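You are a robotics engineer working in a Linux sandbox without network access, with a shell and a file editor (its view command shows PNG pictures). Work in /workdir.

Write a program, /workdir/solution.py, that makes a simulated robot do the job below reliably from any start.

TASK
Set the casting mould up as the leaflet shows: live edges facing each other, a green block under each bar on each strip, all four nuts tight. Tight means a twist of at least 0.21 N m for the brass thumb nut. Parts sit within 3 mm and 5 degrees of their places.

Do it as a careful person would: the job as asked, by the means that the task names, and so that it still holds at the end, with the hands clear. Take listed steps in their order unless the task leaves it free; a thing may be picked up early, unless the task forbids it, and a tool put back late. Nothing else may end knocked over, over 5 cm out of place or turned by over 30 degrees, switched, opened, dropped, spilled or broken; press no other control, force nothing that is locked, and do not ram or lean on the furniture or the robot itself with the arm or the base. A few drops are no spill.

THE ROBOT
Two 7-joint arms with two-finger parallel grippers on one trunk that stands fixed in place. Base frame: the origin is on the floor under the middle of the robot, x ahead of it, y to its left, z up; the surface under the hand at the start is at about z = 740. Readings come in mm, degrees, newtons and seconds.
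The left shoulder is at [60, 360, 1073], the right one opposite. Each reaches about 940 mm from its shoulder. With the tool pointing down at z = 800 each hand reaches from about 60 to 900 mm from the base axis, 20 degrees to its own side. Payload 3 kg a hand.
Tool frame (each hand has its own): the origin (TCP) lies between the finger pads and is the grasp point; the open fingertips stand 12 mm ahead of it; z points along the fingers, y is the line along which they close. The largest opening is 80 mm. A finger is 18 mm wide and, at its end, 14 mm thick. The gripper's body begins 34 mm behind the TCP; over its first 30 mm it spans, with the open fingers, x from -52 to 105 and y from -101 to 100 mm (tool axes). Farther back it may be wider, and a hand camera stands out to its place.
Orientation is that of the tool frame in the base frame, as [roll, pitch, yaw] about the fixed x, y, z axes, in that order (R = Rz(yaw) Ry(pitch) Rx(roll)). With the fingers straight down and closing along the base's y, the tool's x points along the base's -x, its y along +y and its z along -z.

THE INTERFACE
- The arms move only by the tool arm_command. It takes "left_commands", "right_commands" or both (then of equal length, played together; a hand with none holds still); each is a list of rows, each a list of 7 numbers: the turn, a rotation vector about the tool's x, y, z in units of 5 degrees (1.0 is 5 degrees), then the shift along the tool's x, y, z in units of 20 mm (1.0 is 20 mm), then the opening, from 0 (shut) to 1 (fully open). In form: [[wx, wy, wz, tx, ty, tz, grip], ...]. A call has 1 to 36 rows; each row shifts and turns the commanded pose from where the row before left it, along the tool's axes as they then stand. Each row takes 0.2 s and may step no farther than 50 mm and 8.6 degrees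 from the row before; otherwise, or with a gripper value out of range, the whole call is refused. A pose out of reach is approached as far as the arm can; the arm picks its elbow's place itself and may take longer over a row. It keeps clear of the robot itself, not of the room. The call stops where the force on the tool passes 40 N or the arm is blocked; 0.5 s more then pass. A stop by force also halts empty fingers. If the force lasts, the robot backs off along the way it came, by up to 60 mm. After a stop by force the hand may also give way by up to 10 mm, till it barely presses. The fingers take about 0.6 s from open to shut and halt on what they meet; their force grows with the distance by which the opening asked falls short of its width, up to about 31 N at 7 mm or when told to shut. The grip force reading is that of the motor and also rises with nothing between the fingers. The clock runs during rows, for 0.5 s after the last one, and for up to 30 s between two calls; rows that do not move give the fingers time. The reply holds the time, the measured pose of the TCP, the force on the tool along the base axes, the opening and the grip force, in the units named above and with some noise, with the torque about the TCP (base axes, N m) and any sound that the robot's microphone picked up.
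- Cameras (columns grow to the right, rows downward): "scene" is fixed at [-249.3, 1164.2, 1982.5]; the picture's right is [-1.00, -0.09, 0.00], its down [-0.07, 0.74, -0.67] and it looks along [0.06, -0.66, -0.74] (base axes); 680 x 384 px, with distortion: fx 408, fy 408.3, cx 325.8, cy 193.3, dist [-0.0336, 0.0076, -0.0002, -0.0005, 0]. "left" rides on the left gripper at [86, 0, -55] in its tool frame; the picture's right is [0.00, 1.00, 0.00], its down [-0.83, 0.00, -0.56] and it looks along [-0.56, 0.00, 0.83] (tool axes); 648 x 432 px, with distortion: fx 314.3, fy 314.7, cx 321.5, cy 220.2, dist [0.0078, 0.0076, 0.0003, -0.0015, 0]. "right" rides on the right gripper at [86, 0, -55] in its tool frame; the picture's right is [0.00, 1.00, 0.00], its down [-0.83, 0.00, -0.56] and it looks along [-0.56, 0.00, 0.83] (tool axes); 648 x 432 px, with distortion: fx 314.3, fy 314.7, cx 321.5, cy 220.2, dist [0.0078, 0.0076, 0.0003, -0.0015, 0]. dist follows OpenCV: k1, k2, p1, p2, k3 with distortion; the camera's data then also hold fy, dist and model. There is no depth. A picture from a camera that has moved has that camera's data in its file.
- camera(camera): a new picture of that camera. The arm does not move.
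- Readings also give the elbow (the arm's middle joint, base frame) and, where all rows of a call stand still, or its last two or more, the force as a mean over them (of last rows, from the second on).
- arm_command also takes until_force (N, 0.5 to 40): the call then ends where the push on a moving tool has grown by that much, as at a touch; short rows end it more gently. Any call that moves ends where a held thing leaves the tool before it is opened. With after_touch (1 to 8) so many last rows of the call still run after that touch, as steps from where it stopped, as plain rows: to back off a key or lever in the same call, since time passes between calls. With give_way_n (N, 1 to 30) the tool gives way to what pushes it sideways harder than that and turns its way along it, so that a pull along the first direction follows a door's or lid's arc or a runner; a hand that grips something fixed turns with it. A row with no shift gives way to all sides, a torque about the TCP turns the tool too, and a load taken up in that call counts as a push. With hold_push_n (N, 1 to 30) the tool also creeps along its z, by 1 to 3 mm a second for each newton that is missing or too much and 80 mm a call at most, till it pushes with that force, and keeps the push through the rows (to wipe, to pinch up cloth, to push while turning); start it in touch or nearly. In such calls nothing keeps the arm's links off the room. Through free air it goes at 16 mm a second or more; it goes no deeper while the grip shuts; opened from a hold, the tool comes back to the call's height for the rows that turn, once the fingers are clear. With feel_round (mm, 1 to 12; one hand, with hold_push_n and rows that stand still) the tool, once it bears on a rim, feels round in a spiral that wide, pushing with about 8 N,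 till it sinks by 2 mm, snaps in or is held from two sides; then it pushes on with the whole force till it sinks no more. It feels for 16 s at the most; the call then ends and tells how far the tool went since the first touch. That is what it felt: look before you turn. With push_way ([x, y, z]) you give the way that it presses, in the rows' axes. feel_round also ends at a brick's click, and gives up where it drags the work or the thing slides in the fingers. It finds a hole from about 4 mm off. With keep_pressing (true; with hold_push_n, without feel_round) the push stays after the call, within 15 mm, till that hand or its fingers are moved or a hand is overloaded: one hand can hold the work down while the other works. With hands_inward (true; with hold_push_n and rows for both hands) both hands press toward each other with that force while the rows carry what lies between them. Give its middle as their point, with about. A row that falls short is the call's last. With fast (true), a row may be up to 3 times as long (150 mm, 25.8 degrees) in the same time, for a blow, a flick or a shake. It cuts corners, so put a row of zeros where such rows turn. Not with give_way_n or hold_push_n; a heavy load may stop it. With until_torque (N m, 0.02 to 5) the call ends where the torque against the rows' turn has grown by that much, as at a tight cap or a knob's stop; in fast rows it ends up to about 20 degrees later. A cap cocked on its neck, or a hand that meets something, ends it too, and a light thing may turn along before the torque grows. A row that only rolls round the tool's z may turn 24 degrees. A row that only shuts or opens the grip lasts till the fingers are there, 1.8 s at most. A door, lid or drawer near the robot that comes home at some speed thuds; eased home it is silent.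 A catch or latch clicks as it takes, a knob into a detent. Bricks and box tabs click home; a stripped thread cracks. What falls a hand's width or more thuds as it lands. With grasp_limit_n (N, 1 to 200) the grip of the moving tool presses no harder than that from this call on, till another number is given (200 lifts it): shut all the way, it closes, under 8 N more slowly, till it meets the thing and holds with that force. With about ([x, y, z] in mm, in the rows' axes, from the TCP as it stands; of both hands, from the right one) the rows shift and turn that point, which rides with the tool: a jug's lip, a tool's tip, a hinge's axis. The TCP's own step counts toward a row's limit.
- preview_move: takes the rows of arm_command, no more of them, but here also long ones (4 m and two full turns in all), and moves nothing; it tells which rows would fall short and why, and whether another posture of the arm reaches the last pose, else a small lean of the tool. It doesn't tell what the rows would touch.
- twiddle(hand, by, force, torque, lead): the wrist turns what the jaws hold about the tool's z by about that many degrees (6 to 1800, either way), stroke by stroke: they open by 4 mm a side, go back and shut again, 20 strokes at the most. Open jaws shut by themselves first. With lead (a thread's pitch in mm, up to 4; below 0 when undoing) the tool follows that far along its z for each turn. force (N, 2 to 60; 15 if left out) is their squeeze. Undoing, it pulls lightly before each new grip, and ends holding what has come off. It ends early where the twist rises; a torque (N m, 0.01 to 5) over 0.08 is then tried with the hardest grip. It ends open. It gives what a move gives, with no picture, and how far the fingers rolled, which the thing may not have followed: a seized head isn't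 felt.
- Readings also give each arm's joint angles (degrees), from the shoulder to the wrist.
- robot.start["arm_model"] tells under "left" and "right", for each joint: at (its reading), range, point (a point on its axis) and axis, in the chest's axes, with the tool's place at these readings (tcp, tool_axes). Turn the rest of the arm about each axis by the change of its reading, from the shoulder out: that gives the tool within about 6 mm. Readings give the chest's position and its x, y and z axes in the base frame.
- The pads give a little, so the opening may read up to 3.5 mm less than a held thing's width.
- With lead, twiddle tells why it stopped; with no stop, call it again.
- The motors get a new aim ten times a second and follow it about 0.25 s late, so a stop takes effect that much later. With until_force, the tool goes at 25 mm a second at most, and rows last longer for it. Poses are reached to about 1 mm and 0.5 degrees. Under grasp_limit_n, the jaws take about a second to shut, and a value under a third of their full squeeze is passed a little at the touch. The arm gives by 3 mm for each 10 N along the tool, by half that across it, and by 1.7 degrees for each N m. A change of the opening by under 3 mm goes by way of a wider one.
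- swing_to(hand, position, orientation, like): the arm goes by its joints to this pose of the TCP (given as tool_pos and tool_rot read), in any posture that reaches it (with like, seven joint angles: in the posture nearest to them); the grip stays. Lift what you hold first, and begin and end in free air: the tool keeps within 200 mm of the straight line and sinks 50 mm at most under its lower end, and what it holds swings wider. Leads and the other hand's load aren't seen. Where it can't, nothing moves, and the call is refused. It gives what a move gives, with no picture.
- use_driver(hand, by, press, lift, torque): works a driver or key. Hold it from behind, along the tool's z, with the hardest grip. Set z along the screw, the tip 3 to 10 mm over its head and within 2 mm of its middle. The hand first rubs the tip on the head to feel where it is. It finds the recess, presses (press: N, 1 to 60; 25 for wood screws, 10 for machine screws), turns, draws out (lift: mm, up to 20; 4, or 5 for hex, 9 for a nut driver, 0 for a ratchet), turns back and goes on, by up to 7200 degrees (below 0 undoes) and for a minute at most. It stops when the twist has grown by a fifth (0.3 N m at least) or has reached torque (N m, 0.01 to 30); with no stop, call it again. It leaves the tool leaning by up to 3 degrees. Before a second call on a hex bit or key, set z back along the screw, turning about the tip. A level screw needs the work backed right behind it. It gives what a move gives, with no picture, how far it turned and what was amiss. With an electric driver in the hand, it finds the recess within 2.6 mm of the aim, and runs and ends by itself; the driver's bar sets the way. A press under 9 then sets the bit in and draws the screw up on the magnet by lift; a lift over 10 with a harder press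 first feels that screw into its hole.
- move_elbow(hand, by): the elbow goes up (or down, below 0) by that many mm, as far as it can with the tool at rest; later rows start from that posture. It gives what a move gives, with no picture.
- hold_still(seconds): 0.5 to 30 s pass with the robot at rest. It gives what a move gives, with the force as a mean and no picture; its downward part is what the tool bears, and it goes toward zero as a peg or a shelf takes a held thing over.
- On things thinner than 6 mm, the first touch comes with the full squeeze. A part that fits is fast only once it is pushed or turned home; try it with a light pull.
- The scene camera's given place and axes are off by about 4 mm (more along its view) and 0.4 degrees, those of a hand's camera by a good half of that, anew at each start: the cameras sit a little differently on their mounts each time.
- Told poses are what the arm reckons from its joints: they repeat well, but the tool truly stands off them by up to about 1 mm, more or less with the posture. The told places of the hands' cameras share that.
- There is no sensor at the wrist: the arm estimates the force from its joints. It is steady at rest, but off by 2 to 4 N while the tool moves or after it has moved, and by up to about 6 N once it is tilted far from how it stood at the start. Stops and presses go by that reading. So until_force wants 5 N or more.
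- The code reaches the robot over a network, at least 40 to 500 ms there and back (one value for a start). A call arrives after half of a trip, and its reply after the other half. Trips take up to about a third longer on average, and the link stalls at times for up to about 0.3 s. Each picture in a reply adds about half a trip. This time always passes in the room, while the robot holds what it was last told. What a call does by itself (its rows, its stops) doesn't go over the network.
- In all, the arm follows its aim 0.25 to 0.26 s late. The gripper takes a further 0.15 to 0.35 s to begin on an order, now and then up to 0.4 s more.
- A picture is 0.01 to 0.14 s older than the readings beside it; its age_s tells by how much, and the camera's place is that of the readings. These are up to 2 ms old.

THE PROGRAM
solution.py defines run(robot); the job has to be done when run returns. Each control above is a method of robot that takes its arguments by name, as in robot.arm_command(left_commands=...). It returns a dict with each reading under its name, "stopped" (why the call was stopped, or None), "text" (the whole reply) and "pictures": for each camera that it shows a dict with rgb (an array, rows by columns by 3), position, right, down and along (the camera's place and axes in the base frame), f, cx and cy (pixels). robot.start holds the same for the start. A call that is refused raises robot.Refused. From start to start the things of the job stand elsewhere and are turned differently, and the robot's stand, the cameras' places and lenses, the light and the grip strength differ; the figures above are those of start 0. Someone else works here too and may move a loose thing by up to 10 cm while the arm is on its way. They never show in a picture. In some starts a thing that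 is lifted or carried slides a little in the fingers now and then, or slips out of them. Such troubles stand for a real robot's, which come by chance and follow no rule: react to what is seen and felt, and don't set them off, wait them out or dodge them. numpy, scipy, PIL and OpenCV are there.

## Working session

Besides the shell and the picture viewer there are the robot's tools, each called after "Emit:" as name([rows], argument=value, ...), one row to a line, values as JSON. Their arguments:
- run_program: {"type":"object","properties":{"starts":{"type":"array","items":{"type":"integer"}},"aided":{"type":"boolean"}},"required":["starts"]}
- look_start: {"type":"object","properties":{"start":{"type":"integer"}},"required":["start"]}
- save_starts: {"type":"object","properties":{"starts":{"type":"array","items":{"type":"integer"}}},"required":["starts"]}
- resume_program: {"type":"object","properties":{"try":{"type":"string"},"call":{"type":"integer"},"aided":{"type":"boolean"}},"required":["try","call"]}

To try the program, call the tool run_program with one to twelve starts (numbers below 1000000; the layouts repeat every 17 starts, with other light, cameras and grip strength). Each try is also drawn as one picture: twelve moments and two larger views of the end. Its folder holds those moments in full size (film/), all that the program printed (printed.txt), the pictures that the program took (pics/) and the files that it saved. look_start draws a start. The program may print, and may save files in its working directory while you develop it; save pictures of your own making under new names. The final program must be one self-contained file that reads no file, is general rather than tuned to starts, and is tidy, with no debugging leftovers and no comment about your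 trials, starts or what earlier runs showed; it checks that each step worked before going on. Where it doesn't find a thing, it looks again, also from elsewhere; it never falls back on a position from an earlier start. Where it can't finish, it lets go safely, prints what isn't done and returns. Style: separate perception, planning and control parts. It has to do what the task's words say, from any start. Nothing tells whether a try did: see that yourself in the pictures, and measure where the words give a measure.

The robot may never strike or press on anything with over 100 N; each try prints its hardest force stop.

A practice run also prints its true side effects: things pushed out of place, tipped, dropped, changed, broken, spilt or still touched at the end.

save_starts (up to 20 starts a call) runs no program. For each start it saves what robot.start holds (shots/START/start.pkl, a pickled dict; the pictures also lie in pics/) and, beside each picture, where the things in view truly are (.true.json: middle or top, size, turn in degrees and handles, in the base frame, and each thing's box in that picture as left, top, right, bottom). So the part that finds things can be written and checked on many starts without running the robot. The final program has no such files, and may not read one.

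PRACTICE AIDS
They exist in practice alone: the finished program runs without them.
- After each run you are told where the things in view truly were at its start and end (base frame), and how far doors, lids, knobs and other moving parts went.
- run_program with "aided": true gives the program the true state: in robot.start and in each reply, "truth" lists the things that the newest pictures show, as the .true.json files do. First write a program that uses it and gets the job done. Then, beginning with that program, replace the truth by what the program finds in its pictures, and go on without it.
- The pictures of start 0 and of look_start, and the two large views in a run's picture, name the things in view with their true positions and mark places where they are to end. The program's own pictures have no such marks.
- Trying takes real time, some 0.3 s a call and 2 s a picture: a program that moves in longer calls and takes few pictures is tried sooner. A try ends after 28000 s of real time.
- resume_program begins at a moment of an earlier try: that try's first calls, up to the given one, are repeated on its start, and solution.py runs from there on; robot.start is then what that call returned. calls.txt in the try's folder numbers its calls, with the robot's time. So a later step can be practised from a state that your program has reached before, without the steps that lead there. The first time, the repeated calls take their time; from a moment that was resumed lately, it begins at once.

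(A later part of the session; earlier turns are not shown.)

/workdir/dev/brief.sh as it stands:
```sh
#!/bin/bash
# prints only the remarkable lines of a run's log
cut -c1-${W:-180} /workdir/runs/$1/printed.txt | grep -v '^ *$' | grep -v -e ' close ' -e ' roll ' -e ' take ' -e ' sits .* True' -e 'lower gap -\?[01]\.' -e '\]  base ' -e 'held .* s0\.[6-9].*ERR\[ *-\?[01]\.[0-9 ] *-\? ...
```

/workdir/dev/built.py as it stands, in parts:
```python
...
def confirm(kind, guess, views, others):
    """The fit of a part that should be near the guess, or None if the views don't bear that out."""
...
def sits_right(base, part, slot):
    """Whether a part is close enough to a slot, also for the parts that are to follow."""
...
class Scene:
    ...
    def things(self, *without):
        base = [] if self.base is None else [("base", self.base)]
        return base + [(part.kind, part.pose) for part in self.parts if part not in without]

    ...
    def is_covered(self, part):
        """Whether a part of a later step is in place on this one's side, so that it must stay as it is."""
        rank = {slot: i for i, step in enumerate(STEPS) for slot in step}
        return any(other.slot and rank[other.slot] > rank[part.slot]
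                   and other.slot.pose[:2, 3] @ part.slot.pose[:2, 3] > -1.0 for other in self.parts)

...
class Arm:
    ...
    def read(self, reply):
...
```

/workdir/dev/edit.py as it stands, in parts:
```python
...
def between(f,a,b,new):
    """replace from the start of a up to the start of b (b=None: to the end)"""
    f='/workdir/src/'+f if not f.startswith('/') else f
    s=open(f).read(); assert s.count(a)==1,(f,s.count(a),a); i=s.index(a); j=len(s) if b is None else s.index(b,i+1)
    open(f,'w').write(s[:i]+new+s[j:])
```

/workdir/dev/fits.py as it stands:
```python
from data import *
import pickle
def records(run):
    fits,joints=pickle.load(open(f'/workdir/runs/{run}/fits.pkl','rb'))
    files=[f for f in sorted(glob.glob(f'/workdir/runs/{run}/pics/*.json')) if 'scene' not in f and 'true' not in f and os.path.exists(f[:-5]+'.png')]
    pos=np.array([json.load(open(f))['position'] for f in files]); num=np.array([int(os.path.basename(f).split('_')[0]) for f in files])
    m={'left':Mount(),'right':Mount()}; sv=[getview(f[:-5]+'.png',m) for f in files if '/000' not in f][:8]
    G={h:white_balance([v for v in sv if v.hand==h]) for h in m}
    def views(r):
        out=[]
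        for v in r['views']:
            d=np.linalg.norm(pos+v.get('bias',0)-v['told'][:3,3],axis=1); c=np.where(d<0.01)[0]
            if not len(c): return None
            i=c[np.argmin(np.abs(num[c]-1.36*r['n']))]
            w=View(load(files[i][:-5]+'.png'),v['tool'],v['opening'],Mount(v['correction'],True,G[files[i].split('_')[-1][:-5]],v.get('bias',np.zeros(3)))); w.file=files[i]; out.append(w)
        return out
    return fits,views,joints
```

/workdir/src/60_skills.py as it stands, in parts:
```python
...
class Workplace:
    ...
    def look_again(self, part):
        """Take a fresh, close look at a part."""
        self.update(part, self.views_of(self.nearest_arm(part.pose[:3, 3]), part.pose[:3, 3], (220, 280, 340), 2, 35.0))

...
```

```bash
cd /workdir; ls runs/033_start59 runs/033_start59/film | head -40; sed -n '176,216p;246,251p' runs/033_start59/printed.txt | cut -c1-220; tail -5 runs/033_start59/printed.txt | cut -c1-300; cat dev/log.py
```

```text
runs/033_start59:
calls.txt
film
film.png
fits.pkl
pics
printed.txt
solution.py
state_0048.bin
state_0068.bin
state_0086.bin
state_0101.bin
state_0121.bin
state_0127.bin
state_0151.bin
state_0174.bin
state_0180.bin
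state_0200.bin
state_0220.bin
state_0226.bin
state_0248.bin
state_0268.bin
state_0292.bin
state_0310.bin
state_0324.bin
state_0332.bin
state_0361.bin
state_0367.bin
state_0387.bin
state_0405.bin
state_0411.bin
state_0440.bin
state_0463.bin
state_0501.bin
state_0532.bin
state_0585.bin
state_0607.bin
state_0642.bin
state_0691.bin
state_0713.bin
[411|651] plan nut [377.2 397.5 747.9] h-85.2 t2.7 left c4 hold[0.  0.  8.5] p0 tw[43.1 -0.  -0. ] -> slot [440.2  81.5 823.2]
[415|666] SWING left [-8.0, -27.2, -15.0, 146.9, -7.9, 59.8, -17.4]
[421|673]  confirm nut [376.9 397.7 747.6] h-179.1 t3.6 s0.86 d[ -0.2  -0.3  -0.3   5.4  -3.5 -93.8] ERR[-0.1  0.7  0.6] t0
[421|673] plan nut [376.9 397.7 748. ] h-86.7 t3.6 left c4 hold[0.  0.  8.5] p0 tw[41.5  0.   0. ] -> slot [440.2  81.5 823.2]
[424|680]   lower gap 0.1 xy [0.1 0.5] F [0.  1.2 2.2] T [-1.5  2.1 -0.8] 
[425|682]   close w 28.1 F [0.2 1.5 1.8] Tz -0.12 G 40.9
[425|682]   take left [0.1 0.  8.4] planned [0.  0.  8.5] J [ -6.4  17.1   3.  166.   13.4  -3.3 -13.4]
[429|688]  held nut s0.83 n40 d(tool)[0.5 1.2 0.8] rot[-0.2  0.3 -0. ] in tool [0.5 1.2 9.2] ERR[-0.2  0.9  0.6] t0
[431|692]   lower gap -0.6 xy [0.3 0. ] F [-0.2  0.9  1.1] T [ 0.   2.2 -1.1] stopped in row 9 (
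[432|694]   close w 28.5 F [0.7 1.5 1.4] Tz -0.12 G 10.8
[438|720] STOP stopped in row 14 (left hand): the held thing left the tool; the commanded pose is now the measured one
the fingers have lost a nut on its stud
[446|730]  confirm nut [440.7  81.4 827.5] h-135.2 t5.9 s0.82 d[  0.6   0.7  -1.9   5.1  -3.4 -48.4] ERR[ 0.7  0.4 -0.5] t0
[451|742]   lower gap 0.6 xy [ 0.4 -0.7] F [-0.4  2.2  2.4] T [-2.8  0.9 -0.8] 
[452|745]   close w 28.1 F [-1.1  1.3  1. ] Tz -0.01 G 11.1
[463|782] plan nut [476.2 490.8 747.9] h-85.2 t2.7 left c5 hold[0.  0.  8.5] p0 tw[-35.2  -0.   -0. ] -> slot [446.4 -28.  823.1]
[469|789]  confirm nut [476.3 490.9 747.5] h135.3 t3.5 s0.85 d[  -0.1    0.1   -0.3    5.1   -4.2 -139.4] ERR[0.3 0.9 0.5] t0
[469|789] plan nut [476.3 490.9 748. ] h-86.7 t3.5 left c5 hold[0.  0.  8.5] p0 tw[-36.6  -0.   -0. ] -> slot [446.4 -28.  823.1]
[472|800]   lower gap 0.3 xy [-0.1 -0.8] F [0.5 0.9 1.6] T [-1.   3.3 -0.8] 
[473|802]   close w 26.1 F [0.5 0.8 1.1] Tz -0.13 G 40.8
[473|802]   take left [ 0.7 -0.   8.8] planned [0.  0.  8.5] J [ -6.4  24.3  -7.5 146.   16.6  10.6 -93.9]
[477|807]  held nut s0.88 n40 d(tool)[0.1 1.1 4.4] rot[-0.2  1.1  0. ] in tool [ 0.7  1.1 13.2] ERR[ 0.2  1.1 -0.1] t0
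[479|811]   lower gap -0.0 xy [-0.  -0.1] F [-0.4  2.9  2. ] T [-2.   2.6 -0.4] 
[480|813]   close w 26.5 F [-0.1  1.1  2.2] Tz -0.08 G 8.6
[501|895] plan nut [481.9 432.8 756.8] h-85.2 t2.0 left c7 hold[ 0.  0. 13.] p0 tw[-5. -0. -0.] -> slot [594.1  90.7 823.5]
[507|902]  confirm nut [482.3 433.  756.2] h-85.2 t2.0 s0.93 d[-0.1  0.4 -0.5  1.   0.1  0. ] ERR[0.3 1.  0.2] t0
[507|902] plan nut [482.3 433.  756.8] h-86.8 t2.0 left c7 hold[ 0.  0. 13.] p0 tw[-6.6 -0.  -0. ] -> slot [594.1  90.7 823.5]
[510|911]   lower gap -0.2 xy [ 0.2 -0.4] F [-1.4  1.2  1.5] T [-2.  -0.4 -0.8] 
[511|913]   close w 26.1 F [-1.7  1.4  1.4] Tz -0.09 G 40.8
[511|913]   take left [ 0.4  0.  12.9] planned [ 0.  0. 13.] J [ -9.2  20.9  -0.4 148.5   0.3  10.7 -51.6]
[515|917]  held nut s0.82 n38 d(tool)[0.4 1.  0.6] rot[-0.2  0.2  0. ] in tool [ 0.8  1.  13.5] ERR[ 0.4  1.4 -0.3] t0
[515|917]  base [519.5  31.4 757.8] h-87.0 t0.1 d [ 0.  -0.9 -0.  -0.2]  ERR[ 0.5  1.4 -0.2] t0
[517|921]   lower gap -0.1 xy [ 0.3 -0.4] F [0.2 1.2 1.2] T [-0.8  1.3 -0.1] 
[518|923]   close w 26.5 F [-0.1  0.5 -1. ] Tz -0.01 G 9.5
[530|972] STOP stopped in row 14 (left hand): the held thing left the tool; the commanded pose is now the measured one
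the fingers have lost a nut on its stud
[538|982]  base [520.4  30.4 757.8] h-87.0 t0.1 d [ 1.1  0.8  0.  -0.1]  ERR[ 0.4  0.4 -0.2] t0
[538|982]  confirm nut [594.6  89.1 825.8] h-64.5 t2.1 s0.82 d[ 0.3  0.2 -1.6  0.8 -1.9 -0. ] ERR[ 0.6  1.1 -1.2] t0
[543|995]   lower gap 0.4 xy [-0.4 -0.3] F [-1.4  1.5  0.8] T [-2.5 -0.7  0.3] 
[544|997]   close w 27.3 F [-0.6  1.8  1. ] Tz -0.02 G 11.2
[548|1010]   close w 26.1 F [-1.3 -0.3  0.8] Tz -0.12 G 39.5
[582|1079]   roll 30 tw 55/55 z 830.8 w 26.9 F [0.6 1.1 0.8] Tz -0.15 
[583|1080]   roll 30 tw 25/29 z 830.8 w 28.1 F [0.3 2.1 0.5] Tz 0.21 
[591|1090]  confirm nut [440.6  80.5 824.2] h-87.0 t5.0 s0.87 d[ 0.8  0.3  0.2  0.5 -5.   0. ] ERR[ 0.6 -0.5 -0.8] t0
[596|1101]   lower gap 0.4 xy [-0.4 -0.4] F [0.1 1.5 1.6] T [-1.8  0.5  0.2] 
[597|1103]   close w 28.1 F [0.4 1.3 1.8] Tz -0.09 G 10.4
[598|1105]   close w 27.7 F [0.8 1.9 1.8] Tz -0.06 G 38.9
[719|1360]  confirm block NONE [550.1  88.  792. ] h2.9 t2.2
[719|1360]  confirm block NONE [483.9  83.9 790.7] h2.9 t0.5
The mould is set up and all four nuts are tight.
[721|1366] END 15:28:31
                                                                                                                                                                                                                                                                                                            

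# ---- development logging ----
import time as _time, traceback as _tb, pickle as _pk, zlib as _zl, base64 as _b64
np.set_printoptions(precision=1,suppress=True,linewidth=220)
MOST_TRIES_IN_VAIN=14
_CAP=[1400,2100]
_S={'t':0.0,'n':0,'text':'','truth':None,'fits':[],'joints':[],'state':None}
_KN={'brass thumb nut':'nut','hold-down bar':'bar','long mould wall':'long wall','short mould wall':'short wall','mould base':'base','pressure block':'block','red live-edge strip':'red strip','yellow live-edge strip':'yellow strip'}
def _p(*a): print(f"[{_S['n']}|{_S['t']:.0f}]",*a,flush=True)
class _Robot:
    def __init__(s,r): s._r=r; s.start=r.start; s.Refused=r.Refused
    def __getattr__(s,name):
        def call(**k):
            if _S['n']>_CAP[0] or _S['t']>_CAP[1]: raise RuntimeError('dev cap')
            o=getattr(s._r,name)(**k); _S['n']+=1; _S['t']=o.get('t',_S['t']); _S['text']=o.get('text',''); _S['o']=o
            if name=='camera': _S['truth']=o.get('truth')
            if 'heard' in _S['text']: _p('HEARD',[l for l in _S['text'].split('\n') if 'heard' in l])
            if name=='preview_move' and 'every row is in reach' not in _S['text']: _p('PREVIEW',_S['text'][:250])
            if name=='swing_to': _p('SWING',k['hand'],o.get(k['hand']+'_joint angles'))
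            if name=='arm_command':
                h='left' if 'left_commands' in k else 'right'
                _S['joints'].append((_S['n'],h,o[h+'_tool_pos'],o[h+'_tool_rot'],o[h+'_joint angles']))
                if 'out of reach' in _S['text']: _p('SHORT',[l[50:220] for l in _S['text'].split('\n') if 'out of reach' in l],o[h+'_joint angles'])
                if o.get('stopped') and not ('until_force' in k or 'until_torque' in k): _p('STOP',o['stopped'])
            return o
        return call
def _wrap(owner,name,after):
    f=owner[name] if isinstance(owner,dict) else getattr(owner,name)
    def g(*a,**k):
        pre=after(None,a,k,True) ; r=f(*a,**k)
        try: after(r,a,k,pre)
        except Exception as e: _p('LOGERR',name,repr(e)[:100])
        return r
    if isinstance(owner,dict): owner[name]=g
    else: setattr(owner,name,g)
def _post(fn): return lambda r,a,k,pre: None if pre is True else fn(r,*a,**k)
def _ps(P): return f"{P[:3,3]} h{heading(P):.1f} t{tilt(P):.1f}"
def _true(kind,P,frame=None):
    c=[t for t in _S['truth'] or [] if _KN.get(t['name'])==kind]
    if not c: return ''
    t=min(c,key=lambda t:np.linalg.norm(t['centre']-P[:3,3])); d=P[:3,3]-t['centre']
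    if kind=='base': d[2]+=29
    if frame is not None: d=frame[:3,:3].T@d
    return f" ERR{d} t{t['tilt']}"
def _keep(what,kind,g,views,others,r):
    _S['fits'].append(dict(n=_S['n'],what=what,kind=kind,guess=g,others=list(others),fit=r and r.pose,score=r and r.score,truth=_S['truth'],
        views=[dict(told=v.told,tool=v.tool,opening=v.opening,correction=v.mount.correction,bias=v.mount.bias) for v in views]))
_G=globals()
def _confirm(r,kind,g,v,o):
    _keep('confirm',kind,g,v,o,r)
    if not r or not _S.get('inspecting'): _p(' confirm',kind,'NONE '+_ps(g) if r is None else f"{_ps(r.pose)} s{r.score:.2f} d{pose_error(g,r.pose)}"+_true(kind,r.pose))
_wrap(_G,'confirm',_post(_confirm))
def _held(r,kind,g,v,o):
    _keep('held',kind,g,[v],o,r)
    _p(' held',kind,f"s{r.score:.2f} n{r.count} d(tool){pose_error(v.tool,r.pose)[:3]-pose_error(v.tool,g)[:3]} rot{pose_error(g,r.pose)[3:]} in tool {(inverse(v.tool)@r.pose)[:3,3]}"+_true(kind,r.pose,v.tool))
_wrap(_G,'fit_held',_post(_held))
_wrap(Workplace,'inspect',lambda r,a,k,pre:_S.update(inspecting=pre is True))
_wrap(_G,'sits_right',_post(lambda r,B,p,sl:(p.slot or r) and _p(' sits',p.kind,r,(inverse(B)@p.pose)[:3,3],f"h{heading(inverse(B)@p.pose):.1f} t{tilt(p.pose):.1f}")))
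_wrap(_G,'plan_next',_post(lambda r,*a:r and _p('plan',r.part.kind,_ps(r.part.pose),r.side,f"c{r.cost:.0f} hold{r.hold.pose[:3,3]} p{r.hold.pitch:.0f} tw{twist_and_lean(r.side,r.grasp)} ->",'slot' if r.goal.slot else 'RELAY' if r.goal.relay else 'STAGE',r.goal.pose[:3,3])))
_wrap(_G,'plan_onward',_post(lambda r,*a:_p('onward',r and ('slot' if r.slot else 'RELAY' if r.relay else 'STAGE',r.pose[:3,3]))))
_wrap(_G,'search',_post(lambda r,k,*a,**kw:len(a)>4 and a[5] and _p(' search',k,[f"{_ps(f.pose)} r{lying_roll(k,f.pose)} s{f.score:.2f}"+_true(k,f.pose) for f in r])))
_wrap(Arm,'take',_post(lambda r,s,p,P,h:_p('  take',s.side,s.hold.pose[:3,3],'planned',h.pose[:3,3],'J',s.joints)))
_wrap(Scene,'move_base',lambda r,a,k,pre: a[0].base.copy() if pre is True else distance(pre,a[1])>0.7 and _p(' base',_ps(a[1]),'d',pose_error(pre,a[1])[[0,1,2,5]],_true('base',a[1])))
_wrap(Workplace,'calibrate',_post(lambda r,s,arm,v:_p('cal',arm.side,r,_ps(s.scene.base),pose_error(np.eye(4),arm.mount.correction))))
_wrap(Workplace,'find_missing',_post(lambda r,s,*a,**k:_p('missing',dict(s.scene.missing()))))
_wrap(Arm,'lower',_post(lambda r,s,g,**k:_p(f'  lower gap {r:.1f} xy',(s.pose-g)[:2,3],'F',s.force,'T',s.torque*10,(s.stopped or '')[:18])))
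_wrap(Arm,'press_along',_post(lambda r,s,g,f:_p('  press',(s.pose-g)[:3,3],'F',s.force,'T',s.torque*10,(s.stopped or '')[:60])))
_wrap(Arm,'roll',_post(lambda r,s,a,pace=23,**k:pace<20 and _p(f'  roll {a:.0f} tw {s.twist:.0f}/{s.wound:.0f} z {s.pose[2,3]:.1f} w {s.width:.1f} F',s.force,f'Tz {s.torque[2]:.2f}',(s.stopped or '')[:18])))
_wrap(Arm,'close',_post(lambda r,s,*a:_p(f'  close w {s.width:.1f} F',s.force,f'Tz {s.torque[2]:.2f}','G',_S['o'].get(s.side+'_grasp_force'))))
_SLOTS=[s for st in STEPS for s in st]
def _dump(job):
    sc=job.scene; b=dict(vars(sc.bench)); b['plan']=(sc.bench.plan.cell,)
    st=dict(base=sc.base,bench=b,parts=[(p.kind,p.pose,p.slot and _SLOTS.index(p.slot),p.tight,p.run_down) for p in sc.parts],n=_S['n'],
        arms={h:(a.aim,a.grip,a.mount.correction) for h,a in job.place.arms.items()},extra={h:(a.mount.gains,a.mount.bias) for h,a in job.place.arms.items()})
    open(f"state_{_S['n']:04d}.bin",'wb').write(_zl.compress(_pk.dumps(st)))
    open('fits.pkl','wb').write(_pk.dumps((_S['fits'],_S['joints'])))
_wrap(Job,'work_on',lambda r,a,k,pre:_dump(a[0]) if pre is True else None)
def _restore(place):
    st=_pk.loads(_zl.decompress(_b64.b64decode(_S['state']))); sc=place.scene; sc.base=st['base']; _S['n']=st['n']
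    sc.bench=Bench.__new__(Bench); vars(sc.bench).update(st['bench']); sc.bench.plan=Plan(*BENCH_AREA,st['bench']['plan'][0])
    sc.parts=[Part(k,P,None if i is None else _SLOTS[i],tight=t,run_down=bool(r and r[0])) for k,P,i,t,*r in st['parts']]
    for h,(aim,grip,c) in st['arms'].items():
        a=place.arms[h]; a.aim,a.grip=aim,grip; a.mount.correction=c; a.mount.calibrated=True
        if 'extra' in st: a.mount.gains,a.mount.bias=st['extra'][h]
_run=run
def run(robot):
    if _S['state']: Workplace.explore=_restore
    _p('WALL',_time.strftime('%H:%M:%S'))
    try: _run(_Robot(robot))
    except Exception: print(_tb.format_exc()[-1500:])
    open('fits.pkl','wb').write(_pk.dumps((_S['fits'],_S['joints'])))
    _p('END',_time.strftime('%H:%M:%S'))
    print(' '*1900)
```

```bash
cd /workdir; W=150 dev/brief.sh 033_start56 | grep -v -e 'lower gap' -e presses | cut -c1-150 | tail -70; grep -n "def is_covered" -A14 src/40_planning.py; grep -n "def is_due" -A10 src/40_planning.py; grep -n "def confirm" -A28 src/30_search.py
```

```text
[0|0] WALL 14:41:38
[48|71] missing {}
[330|578]  sits bar False [53.9 -0.6 54.3] h90.0 t4.1
[336|586]  sits bar False [53.4 -0.7 53.2] h89.7 t5.1
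a bar doesn't sit right
[342|595]  sits block False [53.8 33.  35.3] h162.8 t18.5
a block doesn't sit right
[348|605]  sits block False [ 53.9 -35.4  35.1] h-57.8 t24.4
a block doesn't sit right
a block is not where it was
[367|636]  search block []
[367|636] missing {'block': 1}
[393|674]  search block []
[393|674] missing {'block': 1}
[421|713]  search block []
[421|713] missing {'block': 1}
a block is not where it was
[436|739]  search block []
[436|739] missing {'block': 2}
[464|780]  search block []
[464|780] missing {'block': 2}
[492|818]  search block []
[492|818] missing {'block': 2}
[492|818] plan bar [588.5  78.3 811. ] h17.2 t5.1 right c12 hold[-10.    0.    7.7] p0 tw[-67.9  -3.   -4.1] -> STAGE [ 568. -104.  755.]
[498|829] plan bar [589.2  78.3 811.7] h17.5 t4.2 right c12 hold[-10.    0.    7.7] p0 tw[-67.5  -2.8  -3.2] -> STAGE [ 568. -104.  755.]
[536|885]  search block ['[621.7  87.4 791.9] h45.0 t1.4 r0 s0.94 ERR[-0.3  0.4 -1.1] t0', '[558.8  67.2 791.5] h-0.0 t2.4 r0 s0.93 ERR[ 0.8  0.2 -1.5
[536|885] missing {}
[688|1247]  held nut s0.87 n39 d(tool)[-0.4 -0.7 -0.4] rot[0.3 0.4 0. ] in tool [-0.2 -0.7 11.8] ERR[-61.  140.8 -32.1] t0
[753|1413] plan nut [388.5 470.1 749.1] h45.7 t13.0 left c27 hold[ 2.7  0.  12.6] p15 tw[21.7  0.8  1.9] -> STAGE [ 572.  -108.   756.5]
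[759|1422] plan nut [388.7 471.  749.5] h-48.6 t18.0 left c24 hold[ 2.7  0.  12.6] p15 tw[39.9 -0.3 -3. ] -> STAGE [ 572.  -108.   756.5]
[773|1458] SWING left [46.4, 25.6, -4.0, 84.7, 2.0, 69.9, 42.2]
The mould is set up and all four nuts are tight.
[858|1662] END 15:38:23
146:    def is_covered(self, part):
147-        """Whether a part of a later step is in place on this one's side, so that it must stay as it is."""
148-        rank = {slot: i for i, step in enumerate(STEPS) for slot in step}
149-        return any(other.slot and rank[other.slot] > rank[part.slot]
150-                   and other.slot.pose[:2, 3] @ part.slot.pose[:2, 3] > -1.0 for other in self.parts)
151-
152-    def was_refused(self, side, pose):
153-        return any(side == tried_side and distance(tried, pose) < 12 and angle_between(tried, pose) < 10
154-                   for tried_side, tried in self.refused)
155-
156-    def missing(self):
157-        return NEEDED - collections.Counter(part.kind for part in self.parts)
158-
159-
160-# ======================================================================================
141:    def is_due(self, nut):
142-        """Whether a nut is to be turned now. Alone on its bar it stops short, or it would lever the bar up."""
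143-        on_bar = [part for part in self.parts if part.run_down and part.slot.pose[0, 3] == nut.slot.pose[0, 3]]
144-        return not nut.tight and (not nut.run_down or len(on_bar) == 2)
145-
146-    def is_covered(self, part):
147-        """Whether a part of a later step is in place on this one's side, so that it must stay as it is."""
148-        rank = {slot: i for i, step in enumerate(STEPS) for slot in step}
149-        return any(other.slot and rank[other.slot] > rank[part.slot]
150-                   and other.slot.pose[:2, 3] @ part.slot.pose[:2, 3] > -1.0 for other in self.parts)
151-
233:def confirm(kind, guess, views, others):
234-    """The fit of a part that should be near the guess, or None if the views don't bear that out."""
235-    starts = [guess, guess @ turn(z=180)] if kind == "long wall" else [guess]
236-    for play in (3.0, 8.0):
237-        fit = max((refit(kind, start, views, others, play) for start in starts), key=lambda fit: fit.score)
238-        if kind in ROUND or lying_roll(kind, guess):
239-            fit = best_lean(kind, fit, views, others)
240-        if fit.score > CONFIRMING_SCORE.get(kind, 0.62):
241-            return fit
242-    return None
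243-
244-
245-def fit_held(kind, guess, view, others):
246-    """The fit of a part between the fingers. One picture tells little about distance, so the simplest
247-    account wins: the part is where it was taken, or it has slid down, or it has moved along the pads."""
248-    def fitted(along, down, swing, reach, drop=0.0):
249-        sideways = 1.5 if kind.endswith("strip") else 0.4
250-        freedom = (along, sideways, down, 0.7, swing, 0.01 if kind in ROUND else sideways)
251-        return judged(kind, fit_shape(kind, raised(guess, -drop), [view], freedom, reach, others), [view], others)
252-
253-    best = fitted(0.3, 0.3, 0.4, 2.0)
254-    moved = np.linalg.norm(pose_error(guess, best.pose)[[0, 2]]) > 1.0
255-    if moved or best.score < 0.6:
256-        slid = max((fitted(0.3, play, play / 3, play) for play in (4.0, 10.0)), key=lambda fit: fit.score)
257-        if slid.pose[2, 3] < guess[2, 3] and slid.score > best.score + (-0.03 if moved else 0.1):
258-            best = slid
259-    for drop in (3.0, 6.0):
260-        slid = fitted(0.3, 1.5, 0.6, 2.0, drop)
261-        if best.pose[2, 3] - slid.pose[2, 3] > 2.8 and slid.count > best.count + 2 and slid.score > best.score + 0.02:
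```

```bash
cd /workdir; for s in 53 55 57 58 61 62 63 64 65 66; do echo "== $s"; grep -v '^\[' runs/033_start$s/printed.txt | grep -v '^ *$' | cut -c1-110 | sort | uniq -c; done
```

```text
== 53
      1 The mould is set up and all four nuts are tight.
      1 a bar is not where it was
      1 the left arm was stopped: stopped in row 1 (left hand): the held thing left the tool; the commanded pose is no
== 55
      1 The mould is set up and all four nuts are tight.
      1 the base doesn't show where it was
== 57
      1 The mould is set up and all four nuts are tight.
== 58
      1 The mould is set up and all four nuts are tight.
== 61
      1 The mould is set up and all four nuts are tight.
== 62
      1 The mould is set up and all four nuts are tight.
      1 the left arm was stopped: stopped in row 13 (left hand): the held thing left the tool; the commanded pose is n
== 63
      1 The mould is set up and all four nuts are tight.
== 64
      1 The mould is set up and all four nuts are tight.
      1 a block is not where it was
      1 lifting a nut failed: stopped in row 3 (left hand): the held thing left the tool; the commanded pose is now th
      1 the hand met something on its way down to a block
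      1 the left arm was stopped: stopped in row 1 (left hand): the held thing left the tool; the commanded pose is no
== 65
      1 The mould is set up and all four nuts are tight.
      1 a bar is not where it was
      1 the right arm was stopped: stopped in row 2 (right hand): the held thing left the tool; the commanded pose is 
== 66
      1 The mould is set up and all four nuts are tight.
      1 a bar doesn't sit right
      1 a long wall doesn't sit right
      1 there is no way to take a nut
```

```bash
cd /workdir; grep -n -E '^\[(2[89][0-9]|3[0-6][0-9])\|' runs/033_start56/printed.txt | cut -c1-190 | head -70; echo; grep -n -B8 -A6 "doesn't sit right" runs/033_start66/printed.txt | cut -c1-190
```

```text
110:[286|497]  sits block True [-55.2  33.1  35.2] h72.5 t2.6
111:[286|497]  sits block True [-55.2  33.1  35.2] h72.5 t2.6
112:[286|497]  sits block True [55.  33.4 34.8] h90.0 t1.7
113:[286|497]  sits block True [55.  33.4 34.8] h90.0 t1.7
114:[286|497]  sits block True [-55.2 -33.   34.9] h90.0 t0.6
115:[286|497]  sits block True [-55.2 -33.   34.9] h90.0 t0.6
116:[286|497]  sits block True [ 55.7 -33.1  34.7] h72.5 t1.8
117:[286|497]  sits block True [ 55.7 -33.1  34.7] h72.5 t1.8
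118:[286|497] plan bar [ 589.9 -274.6  755. ] h-0.0 t0.0 right c12 hold[0.  0.  7.7] p0 tw[-54.2   0.    0. ] -> slot [589.7  77.7 809.8]
119:[294|513]  confirm bar [ 590.  -274.5  753.9] h-0.0 t0.8 s0.94 d[ 0.1  0.1 -1.1 -0.7 -0.2 -0. ] ERR[-0.   0.5 -1.1] t0
120:[294|513] plan bar [ 590.  -274.5  755. ] h-0.0 t0.0 right c12 hold[0.  0.  7.7] p0 tw[-54.2   0.    0. ] -> slot [589.7  77.7 809.8]
121:[297|520]   lower gap 0.1 xy [-0.1  1. ] F [ 1.6  0.4 -0.3] T [0.1 2.3 1.5] 
122:[298|522]   close w 21.4 F [ 0.2 -0.3  0.1] Tz 0.11 G 37.3
123:[298|522]   take right [-0.2 -0.   7.8] planned [0.  0.  7.7] J [  9.3  31.5   0.  127.5   0.2  21.1   9. ]
124:[302|527]  held bar s0.95 n48 d(tool)[-0.2  0.2 -0. ] rot[-0.2 -0.1  0.3] in tool [-0.3  0.2  7.8] ERR[-0.7 -0.4  0.5] t0
125:[304|534]   lower gap 4.1 xy [-0.6  0.9] F [ 1.5 -1.2  2.5] T [2.  1.9 0.1] stopped in row 20 
126:[306|538] plan bar [ 589.8 -216.8  755. ] h0.0 t0.0 right c12 hold[0.  0.  7.7] p0 tw[-60.1   0.    0. ] -> slot [556.7 182.4 809.9]
127:[312|545]  confirm bar [ 590.1 -216.8  754.6] h0.0 t0.9 s0.90 d[ 0.3 -0.  -0.4 -0.9  0.1 -0. ] ERR[ 0.1  0.2 -0.4] t0
128:[312|545] plan bar [ 590.1 -216.8  755. ] h0.0 t0.0 right c12 hold[0.  0.  7.7] p0 tw[-60.1   0.    0. ] -> slot [556.7 182.4 809.9]
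129:[315|552]   lower gap 0.8 xy [-0.5 -0.1] F [ 2.2  0.6 -0.4] T [0.5 2.4 0.7] 
130:[316|553]   close w 21.4 F [ 2.9 -1.  -0.4] Tz -0.02 G 37.4
131:[316|553]   take right [-0.7  0.   8.4] planned [0.  0.  7.7] J [ 14.4  32.5   0.6 125.2  -0.8  22.3  15.9]
132:[320|559]  held bar s0.94 n46 d(tool)[-0.2  0.2  0.4] rot[-0.2 -0.6  0.1] in tool [-0.8  0.2  8.8] ERR[0.3 0.7 0.1] t0
133:[322|566]   lower gap 1.2 xy [-0.5 -0.2] F [3.  0.  1.8] T [2.5 1.3 1.4] 
134:[330|578]  sits bar True [-55.4  -0.2  50.9] h89.7 t0.1
135:[330|578]  sits bar True [-55.4  -0.2  50.9] h89.7 t0.1
136:[330|578]  sits bar False [53.9 -0.6 54.3] h90.0 t4.1
137:[336|586]  sits bar False [53.4 -0.7 53.2] h89.7 t5.1
139:[336|586]  confirm block NONE [588.1 192.1 793.1] h-0.1 t2.6
140:[336|586]  confirm block NONE [621.4  87.1 792.7] h17.5 t1.7
141:[342|595]  sits block False [53.8 33.  35.3] h162.8 t18.5
143:[342|595]  confirm block NONE [558.2  66.6 792.4] h-0.0 t1.9
144:[348|605]  sits block False [ 53.9 -35.4  35.1] h-57.8 t24.4
146:[348|605] plan block [620.7  88.2 793.2] h90.3 t18.5 left c28 hold[-3.6  0.  13.5] p15 tw[72.1 -1.6  3.1] -> slot [621.3  87.3 792.8]
147:[356|620]  confirm block NONE [620.7  88.2 793.2] h90.3 t18.5
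149:[367|636]  base [573.4 130.2 757.7] h-72.5 t0.1 d [-0.3  0.7  0.1 -0.1]  ERR[ 0.4  0.2 -0.3] t0
150:[367|636]  search block []
151:[367|636] missing {'block': 1}

58-[149|216]   close w 11.7 F [-1.1  1.4 -0.1] Tz 0.20 G 29.0
59-[149|216]   take right [ 0.3 -0.  23.4] planned [ 0.  0. 23.] J [ 41.9  57.2  10.2  72.2 -11.   51.3  54.8]
60-[153|222]  held long wall s0.74 n23 d(tool)[0.  0.1 0. ] rot[-0.1  0.1  0.1] in tool [ 0.4  0.  23.5] ERR[-1.   0.6  0.6] t1
61-[155|223]  held long wall s0.74 n23 d(tool)[-0.  0. -0.] rot[-0.   0.  -0.1] in tool [ 0.4  0.1 23.4] ERR[-0.9  0.7 -0.1] t0
62-[157|227]   lower gap 0.5 xy [-0.5  0.9] F [ 0.7  1.8 -1.3] T [-2.9  0.8  0.3] 
63-[159|230]   lower gap 0.6 xy [-0.2  0.2] F [-1.   1.7 -1.3] T [-2.2 -0.9  1.2] 
64-[167|238]  sits long wall False [ 2.8 56.1 17.1] h-0.1 t1.5
65-[173|243]  sits long wall False [ 2.4 55.9 17.2] h-0.1 t1.3
66:a long wall doesn't sit right
67-[173|243]  sits long wall True [  0.4 -56.3  14.6] h-180.0 t0.3
68-[173|243]  sits long wall True [  0.4 -56.3  14.6] h-180.0 t0.3
69-[173|243]  sits yellow strip True [ 0.4 29.8 11.5] h-0.2 t0.9
70-[173|243]  sits yellow strip True [ 0.4 29.8 11.5] h-0.2 t0.9
71-[173|243] plan long wall [637.3 -80.1 775.5] h-92.7 t1.3 right c10 hold[ 0.  0. 23.] p0 tw[16.4 -1.2  0.3] -> slot [637.5 -77.7 773.3]
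72-[179|250]  confirm long wall [637.  -80.2 775.9] h-92.7 t1.3 s0.98 d[ 0.2 -0.3  0.4 -0.6 -0.1 -0. ] ERR[-0.   0.8 -0.1] t1
--
161-[361|490] plan bar [ 590.2 -416.2  755. ] h0.0 t0.0 right c11 hold[0.  0.  7.7] p0 tw[-38.9   0.   -0. ] -> slot [583.9 -20.3 810.4]
162-[364|495]   lower gap -0.2 xy [-0.5  0.1] F [0.1 3.  0.2] T [-3.5  0.1  0.6] 
163-[365|497]   close w 21.4 F [0.2 3.1 0.1] Tz 0.03 G 29.3
164-[365|497]   take right [-0.6  0.   7.5] planned [0.  0.  7.7] J [-22.1  32.2  13.7 127.8 -19.6  21.9   7.9]
165-[369|502]  held bar s0.91 n38 d(tool)[-0.4  0.   0.3] rot[ 0.1 -0.4  0.1] in tool [-1.   0.   7.8] ERR[-0.2  0.3  0.3] t0
166-[371|507]   lower gap 0.4 xy [-0.4 -0.4] F [ 0.6  1.5 -0.4] T [-1.8  1.2  1.7] 
167-[379|516]  sits bar False [54.1 -0.6 54.4] h90.1 t3.8
168-[385|522]  sits bar False [54.  -0.8 54. ] h90.0 t4.1
169:a bar doesn't sit right
170-[385|522]  sits bar True [-54.5  -0.8  52.2] h89.8 t0.1
171-[385|522]  sits bar True [-54.5  -0.8  52.2] h89.8 t0.1
172-[385|522]  confirm block NONE [ 545.9 -128.9  793.5] h-2.6 t1.8
173-[391|529]  sits block True [ 54.6 -32.6  35.2] h0.0 t4.9
174-[391|529]  confirm block NONE [ 612.5 -131.7  793.2] h-2.6 t1.8
175-[397|537]  sits block True [54.5 33.8 34.8] h0.0 t1.8
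```

```bash
cd /workdir; sed -n 1,145p src/40_planning.py; sed -n 180,266p src/30_search.py
```

```text
# ======================================================================================
# Planning, 1: the mould as the leaflet shows it, and what is known of the scene
# ======================================================================================

@dataclass(eq=False)
class Slot:
    """A part's place on the base. The part may first touch something `entry` mm above that place,
    and up to `safe` mm above it the fingers can let go without its toppling."""
    kind: str
    pose: np.ndarray
    entry: float
    safe: float


@dataclass(eq=False)
class Part:
    """A part is `vouched` for once a fresh search has found it just where a close look had failed to,
    and `hard_to_see` once a picture has failed to show it between the fingers."""
    kind: str
    pose: np.ndarray
    slot: Slot = None
    run_down: bool = False
    tight: bool = False
    lost: bool = False
    vouched: bool = False
    hard_to_see: bool = False


HALF_TURNS = (np.eye(4), turn(z=180))
STEPS = [
    [Slot(kind, half @ shift(0, 30.2, 12), 0.0, 7.0) for kind, half in zip(("yellow strip", "red strip"), HALF_TURNS)],
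    [Slot("long wall", half @ shift(0, 56, 15), GROOVE_DEPTH, 7.5) for half in HALF_TURNS],
    [Slot("short wall", half @ shift(106, 0, 15) @ turn(z=90), 42.0, 20.0) for half in HALF_TURNS],
    [Slot("block", shift(x, math.copysign(33.6, y), 35), 0.0, 7.0) for x, y in STUDS],
    [Slot("bar", half @ shift(STUD_X, 0, 52) @ turn(z=90), 30.0, 7.5) for half in HALF_TURNS],
    [Slot("nut", shift(x, y, 65.5), 18.0, 4.5) for x, y in STUDS],
]
THREAD_START = 8.3
NEEDED = collections.Counter(slot.kind for step in STEPS for slot in step)


def sits_right(base, part, slot):
    """Whether a part is close enough to a slot, also for the parts that are to follow."""
    place = base @ slot.pose
    if part.kind in ROUND:
        return np.linalg.norm((part.pose - place)[:3, 3] * (1, 1, 0.6)) < 2.2 and is_level(part.pose, 12.0)
    error = min((pose_error(place, pose) for pose in symmetries(part.kind, part.pose)), key=np.linalg.norm)
    error[2] = max(error[2], error[2] / 2.5)
    limits = (2.0, 1.5, 1.8, 4.0, 1.0, 1.0) if part.kind.endswith("strip") else (2.2, 2.2, 1.8, 4.5, 1.0, 2.0)
    return bool((np.abs(error) < np.multiply(limits, (1, 1, 1, 1, 250 / SHAPES[part.kind].size[0], 1))).all())


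class Scene:
    """Where the base, the parts and the obstacles are believed to be.
    The mould is `shaken` from a mishap near it until it has been inspected."""

    def __init__(self):
        self.base = None
        self.base_lost = False
        self.shaken = False
        self.bench = None
        self.parts = []
        self.refused = []
        self.false_finds = []
        self.misfits = []

    def things(self, *without):
        base = [] if self.base is None else [("base", self.base)]
        return base + [(part.kind, part.pose) for part in self.parts if part not in without]

    def points(self, *without):
        clouds = [transform(pose, SHAPES[kind].skin) for kind, pose in self.things(*without)]
        return np.vstack(clouds + [self.bench.points if self.bench else np.zeros((0, 3))])

    def move_base(self, pose):
        for part in self.parts:
            if part.slot:
                part.pose = pose @ inverse(self.base) @ part.pose
        self.base = pose

    def is_over_base(self, pose, margin=0.0):
        return bool((np.abs((inverse(self.base) @ pose)[:2, 3]) < SHAPES["base"].size[:2] / 2 + margin).all())

    def grounded(self, kind, pose):
        """The pose moved onto the table or a board where it is fitted just beside or below that level.
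        A round part that lies flat takes the base's heading, along which the gaps of the mould run."""
        if abs(lying_roll(kind, pose)) == 180 and not kind.endswith("strip"):
            pose = pose @ turn(y=180)
        if kind in ROUND and is_level(pose):
            middle = shift(*pose[:3, 3])
            pose = middle @ turn(z=heading(self.base) - heading(pose)) @ inverse(middle) @ pose
        bottom, roll = lowest(kind, pose), turn(x=lying_roll(kind, pose))
        for level in () if self.is_over_base(pose) else (TABLE_Z, TABLE_Z + BOARD_HEIGHT):
            if abs(bottom - level) < 4.0 or bottom < level == TABLE_Z:
                if kind not in ROUND and tilt(pose @ roll) < 3.0 and abs(pose[2, 0]) * SHAPES[kind].size[0] < 3.0:
                    pose = upright(pose @ roll) @ inverse(roll)
                return raised(pose, level - lowest(kind, pose))
        return pose

    def loose_parts(self):
        return [part for part in self.parts if not part.slot]

    def neighbour_of(self, parts):
        """The loose part that comes nearest to one of the parts, if it may keep the fingers from it."""
        def gap(other):
            return min((SHAPES[part.kind].solids[0].depth_outside(
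                transform(inverse(part.pose) @ other.pose, SHAPES[other.kind].skin)).min()
                for part in parts if part is not other), default=math.inf)

        return min((other for other in self.loose_parts() if gap(other) < 30.0), key=gap, default=None)

    def claim_slots(self, steps):
        """Count in the parts that have come to be in a slot of these steps, or on a stud."""
        for part in self.loose_parts():
            slots = [slot for step in steps for slot in self.open_slots(step) if slot.kind == part.kind != "nut"]
            part.slot = next((slot for slot in slots if sits_right(self.base, part, slot)), None)
            if self.stud_of(part) in self.open_slots(STEPS[-1]):
                part.slot = self.stud_of(part)

    def open_slots(self, step):
        return [slot for slot in step if not any(part.slot is slot for part in self.parts)]

    def unfinished(self, step):
        return self.open_slots(step) + [part.slot for part in self.loose_nuts() if part.slot in step]

    def loose_nuts(self):
        return [part for part in self.parts if part.kind == "nut" and part.slot and not part.tight]

    def height_of(self, nut):
        return nut.pose[2, 3] - (self.base @ nut.slot.pose)[2, 3]

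    def stud_of(self, part):
        """The slot of the stud whose thread holds this part, if there is one."""
        for slot in STEPS[-1] if part.kind == "nut" else ():
            offset = part.pose[:3, 3] - (self.base @ slot.pose)[:3, 3]
            if np.linalg.norm(offset[:2]) < 9.0 and -6.0 < offset[2] < THREAD_START + 4:
                return slot
        return None

    def is_due(self, nut):
        """Whether a nut is to be turned now. Alone on its bar it stops short, or it would lever the bar up."""
        on_bar = [part for part in self.parts if part.run_down and part.slot.pose[0, 3] == nut.slot.pose[0, 3]]
        return not nut.tight and (not nut.run_down or len(on_bar) == 2)

        for strength, x, y, angle in plan.peaks(image, template, length, width, count + 3):
            middle = shift(x, y, top if kind == "base" else level + height / 2) @ turn(z=angle)
            guesses += [(strength, middle @ t) for t in turns]
    strongest = max((strength for strength, _ in guesses), default=0.0)
    fits = [refit(kind, pose, showing(views, pose[:3, 3], 5), known, 5.0 if kind in ROUND else 8.0)
            for strength, pose in guesses if strength > 0.25 * strongest]

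    def taken(fit):
        return any(overlap(kind, fit.pose, *thing) for thing in solid + [(kind, f.pose) for f in found])

    found, tries = [], itertools.count()
    for fit in sorted(fits, key=lambda fit: -fit.score):
        if fit.score > 0.1 and not taken(fit):
            near = showing(views, fit.pose[:3, 3], 5)
            if kind not in ROUND:
                fit = refit(kind, fit.pose, near, known, 3.0)
            if kind in ROUND or fallen and sum(f.score > 0.6 for f in found) < count and next(tries) < 3:
                fit = best_lean(kind, fit, near, known)
            if fit.score > 0.3 and TABLE_Z - 6 < lowest(kind, fit.pose) < max(levels) + 12 and not taken(fit):
                found.append(fit)
    return sorted(found, key=lambda fit: -fit.score)


def refit_base(last, views, others):
    """The base near its last pose, or None. It is moved only in directions across which enough edges show."""
    tangents = np.vstack([np.zeros((0, 3))] + [visible_edges("base", last, view, others)[1] for view in views])
    shown = (np.abs(tangents[:, 1::-1]) > 0.8).sum(axis=0) >= 6
    for play in (3.0, 9.0):
        fit = fit_shape("base", last, views, (*np.where(shown, play, 0.15), 0.5, 0.05, 0.05, play / 2), play, others)
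        if fit.support > 0.45:
            return fit
    return None


def search_laden_base(last, load, views):
    """The base within a hand's length of its last pose; `load` holds its parts, with poses in its own frame."""
    plan = Plan(last[:2, 3] - 330, last[:2, 3] + 330, 3.0)
    image = plan.lay(views, lambda view: view.colour("base"), [last[2, 3]])
    guesses = [last] + [shift(x, y, last[2, 3]) @ turn(z=heading(last) + wrap(angle - heading(last), 180))
                        for _, x, y, angle in plan.peaks(image, frame_template, *SHAPES["base"].size[:2], 3)]
    fits = [fit_shape("base", guess @ shift(x, y), views, (9, 9, 0.5, 0.05, 0.05, 4.5), 9.0,
                      [(kind, guess @ shift(x, y) @ pose) for kind, pose in load])
            for guess in guesses for x, y in ((0, 0), (12, 0), (-12, 0), (0, 12), (0, -12))]
    return max((fit for fit in fits if fit.support > 0.4), key=lambda fit: fit.support, default=None)


def overlap(kind, pose, other_kind, other_pose):
    """Whether a part would stand well inside another thing."""
    line = np.outer(np.linspace(-0.4, 0.4, 9), (SHAPES[kind].size[0], 0, 0))
    points = transform(inverse(other_pose) @ pose, line)
    return bool(np.mean(SHAPES[other_kind].solids[0].depth_outside(points) < (10.0 if kind == other_kind else 5.0)) > 0.4)


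def confirm(kind, guess, views, others):
    """The fit of a part that should be near the guess, or None if the views don't bear that out."""
    starts = [guess, guess @ turn(z=180)] if kind == "long wall" else [guess]
    for play in (3.0, 8.0):
        fit = max((refit(kind, start, views, others, play) for start in starts), key=lambda fit: fit.score)
        if kind in ROUND or lying_roll(kind, guess):
            fit = best_lean(kind, fit, views, others)
        if fit.score > CONFIRMING_SCORE.get(kind, 0.62):
            return fit
    return None


def fit_held(kind, guess, view, others):
    """The fit of a part between the fingers. One picture tells little about distance, so the simplest
    account wins: the part is where it was taken, or it has slid down, or it has moved along the pads."""
    def fitted(along, down, swing, reach, drop=0.0):
        sideways = 1.5 if kind.endswith("strip") else 0.4
        freedom = (along, sideways, down, 0.7, swing, 0.01 if kind in ROUND else sideways)
        return judged(kind, fit_shape(kind, raised(guess, -drop), [view], freedom, reach, others), [view], others)

    best = fitted(0.3, 0.3, 0.4, 2.0)
    moved = np.linalg.norm(pose_error(guess, best.pose)[[0, 2]]) > 1.0
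    if moved or best.score < 0.6:
        slid = max((fitted(0.3, play, play / 3, play) for play in (4.0, 10.0)), key=lambda fit: fit.score)
        if slid.pose[2, 3] < guess[2, 3] and slid.score > best.score + (-0.03 if moved else 0.1):
            best = slid
    for drop in (3.0, 6.0):
        slid = fitted(0.3, 1.5, 0.6, 2.0, drop)
        if best.pose[2, 3] - slid.pose[2, 3] > 2.8 and slid.count > best.count + 2 and slid.score > best.score + 0.02:
            best = slid
    for play in (4.0, 8.0, 14.0):
        if best.support < 0.35 if kind in ROUND else best.score < 0.6:
            best = max(best, fitted(play, play, 1.5 * play, play), key=lambda fit: fit.score + 0.17 * (fit is best))
    return best
```

```bash
cd /workdir; sed -n 175,192p runs/033_start66/printed.txt | cut -c1-190; grep -n "confirm bar" runs/033_start56/printed.txt | cut -c1-190; cat dev/t25.py
```

```text
[397|537]  sits block True [54.5 33.8 34.8] h0.0 t1.8
[397|537] plan bar [ 578.2 -129.5  812.5] h-2.5 t4.1 right c9 hold[0.  0.  7.7] p0 tw[-71.6  -2.3  -3.4] -> slot [ 578.9 -130.5  810.5]
[403|545]  confirm bar [ 578.2 -129.4  813.3] h-2.6 t3.9 s0.94 d[ 0.1  0.1  0.8 -0.   0.2 -0. ] ERR[-0.8  0.6  0.3] t4
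[403|545] plan bar [ 578.2 -129.4  813.3] h-2.6 t3.9 right c9 hold[0.  0.  7.7] p0 tw[-71.6  -2.2  -3.2] -> slot [ 579.1 -130.2  810.8]
[406|551]   lower gap 0.1 xy [0.2 0.1] F [ 0.4  1.3 -0.7] T [-1.6  0.6  0.6] 
[407|552]   close w 21.4 F [ 0.4  0.9 -1. ] Tz 0.12 G 28.9
[407|552]   take right [0.2 0.  7.9] planned [0.  0.  7.7] J [  1.9  27.9  20.9 124.6 -25.1  28.1  44.9]
[411|555]  held bar s0.94 n38 d(tool)[-0.4 -0.2  0.5] rot[ 0.1 -0.3 -0. ] in tool [-0.3 -0.2  8.3] ERR[ 0.  -0.  -0.3] t0
[413|560]   lower gap 0.6 xy [-0.1 -0.3] F [-0.5  1.7 -2.7] T [-2.2 -0.8  1.4] 
[421|570]  confirm yellow strip NONE [610.8 -76.5 770.1] h-92.9 t1.1
[421|570]  sits bar True [55.3 -0.4 50.6] h90.1 t0.3
[421|570]  sits bar True [55.3 -0.4 50.6] h90.1 t0.3
[421|570]  sits bar True [-54.8  -0.9  51.2] h89.8 t0.3
[421|570]  sits bar True [-54.8  -0.9  51.2] h89.8 t0.3
[421|570]  confirm block NONE [ 546.5 -128.5  793.6] h-92.6 t4.9
[421|570]  confirm block NONE [ 612.8 -131.4  793.2] h-92.6 t1.8
[421|570]  confirm block NONE [618.1 -22.2 793.9] h-2.6 t2.5
[421|570] plan nut [381.6 252.8 747.7] h-92.6 t1.1 left c5 hold[0.  0.  8.5] p0 tw[60.8  0.  -0. ] -> slot [507.  -17.1 824. ]
119:[294|513]  confirm bar [ 590.  -274.5  753.9] h-0.0 t0.8 s0.94 d[ 0.1  0.1 -1.1 -0.7 -0.2 -0. ] ERR[-0.   0.5 -1.1] t0
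127:[312|545]  confirm bar [ 590.1 -216.8  754.6] h0.0 t0.9 s0.90 d[ 0.3 -0.  -0.4 -0.9  0.1 -0. ] ERR[ 0.1  0.2 -0.4] t0
166:[498|829]  confirm bar [589.2  78.3 811.7] h17.5 t4.2 s0.97 d[ 0.8 -0.2  0.6 -0.2  1.   0.3] ERR[ 0.2  0.3 -1.3] t4
193:[572|948]  confirm bar [ 567.8 -103.3  754.6] h0.2 t0.8 s0.94 d[-0.4  0.5 -0.4 -0.8 -0.   0.1] ERR[-0.2 -0.3 -0.4] t0
# re-run all recorded close-look confirms; print score distribution and errors against the truth
from fits import *
import collections,multiprocessing as mp
def one(run):
    out=[]
    try: F,V,_=records(run)
    except Exception: return out
    for r in F:
        k=r['kind']
        if r['what']!='confirm' or not r['truth']: continue
        vs=V(r)
        if not vs: continue
        insp=any(q is not r and q['n']==r['n'] and q['what']=='confirm' for q in F)
        if insp!=bool(os.environ.get('INSP')): continue
        f=confirm(k,r['guess'],vs,r['others'])
        c=[t for t in r['truth'] if KN.get(t['name'])==k]
        P=f.pose if f else r['guess']
        e=min((np.linalg.norm(P[:3,3]-t['centre']) for t in c),default=-1)
        s=f.score if f else -refit(k,r['guess'],vs,r['others'],3.0).score
        out.append((k,run,r['n'],s,e,r['score']))
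    return out
runs=[r for r in sorted(os.listdir('../runs')) if os.path.exists(f'../runs/{r}/fits.pkl') and r[:3]>=os.environ.get('FROM','025')]
with mp.Pool(2) as p: R=sum(p.map(one,runs,1),[])
for k in NEEDED:
    a=[x for x in R if x[0]==k]; good=[x for x in a if x[3]>0 and x[4]<5]
    if not good: continue
    print(k,len(a),'good score pct',np.percentile([x[3] for x in good],(0,5,25,50)),'old',np.percentile([x[5] or 0 for x in good],(0,5,25,50)),'err',np.percentile([x[4] for x in good],(50,90)))
    bad=[x for x in a if not (x[3]>0 and x[4]<5) and not (x[3]>0.75 and x[4]>25)]
    print('     ',' '.join(f'{x[1][:3]}_{x[1][9:]}@{x[2]}:s{x[3]:.2f},e{x[4]:.0f}' for x in bad[:14]),len(bad))
```

```bash
cd /workdir/dev; python3 - <<'E'
from edit import *
between('60_skills.py','''        for part in [part for part in scene.parts if part.slot and part.kind != "nut"]:
''','''        scene.shaken = any(slot''','''        for part in scene.parts:
            if not part.slot or part.kind == "nut" or scene.is_covered(part):
                continue
            if fit := confirm(part.kind, part.pose, views, scene.things(part)):
                part.pose = fit.pose
            if not fit or not sits_right(scene.base, part, part.slot):
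                self.look_again(part)
            if not sits_right(scene.base, part, part.slot):
                print(f"a {part.kind} doesn't sit right")
                misfits.append(part.slot)
                part.slot = None
''') if 0 else None
print(open('edit.py').read())
E
```

```text
def sub(f,a,b):
    f='/workdir/src/'+f if not f.startswith('/') else f
    s=open(f).read(); assert s.count(a)==1,(f,s.count(a),a); open(f,'w').write(s.replace(a,b))
def between(f,a,b,new):
    """replace from the start of a up to the start of b (b=None: to the end)"""
    f='/workdir/src/'+f if not f.startswith('/') else f
    s=open(f).read(); assert s.count(a)==1,(f,s.count(a),a); i=s.index(a); j=len(s) if b is None else s.index(b,i+1)
    open(f,'w').write(s[:i]+new+s[j:])
```

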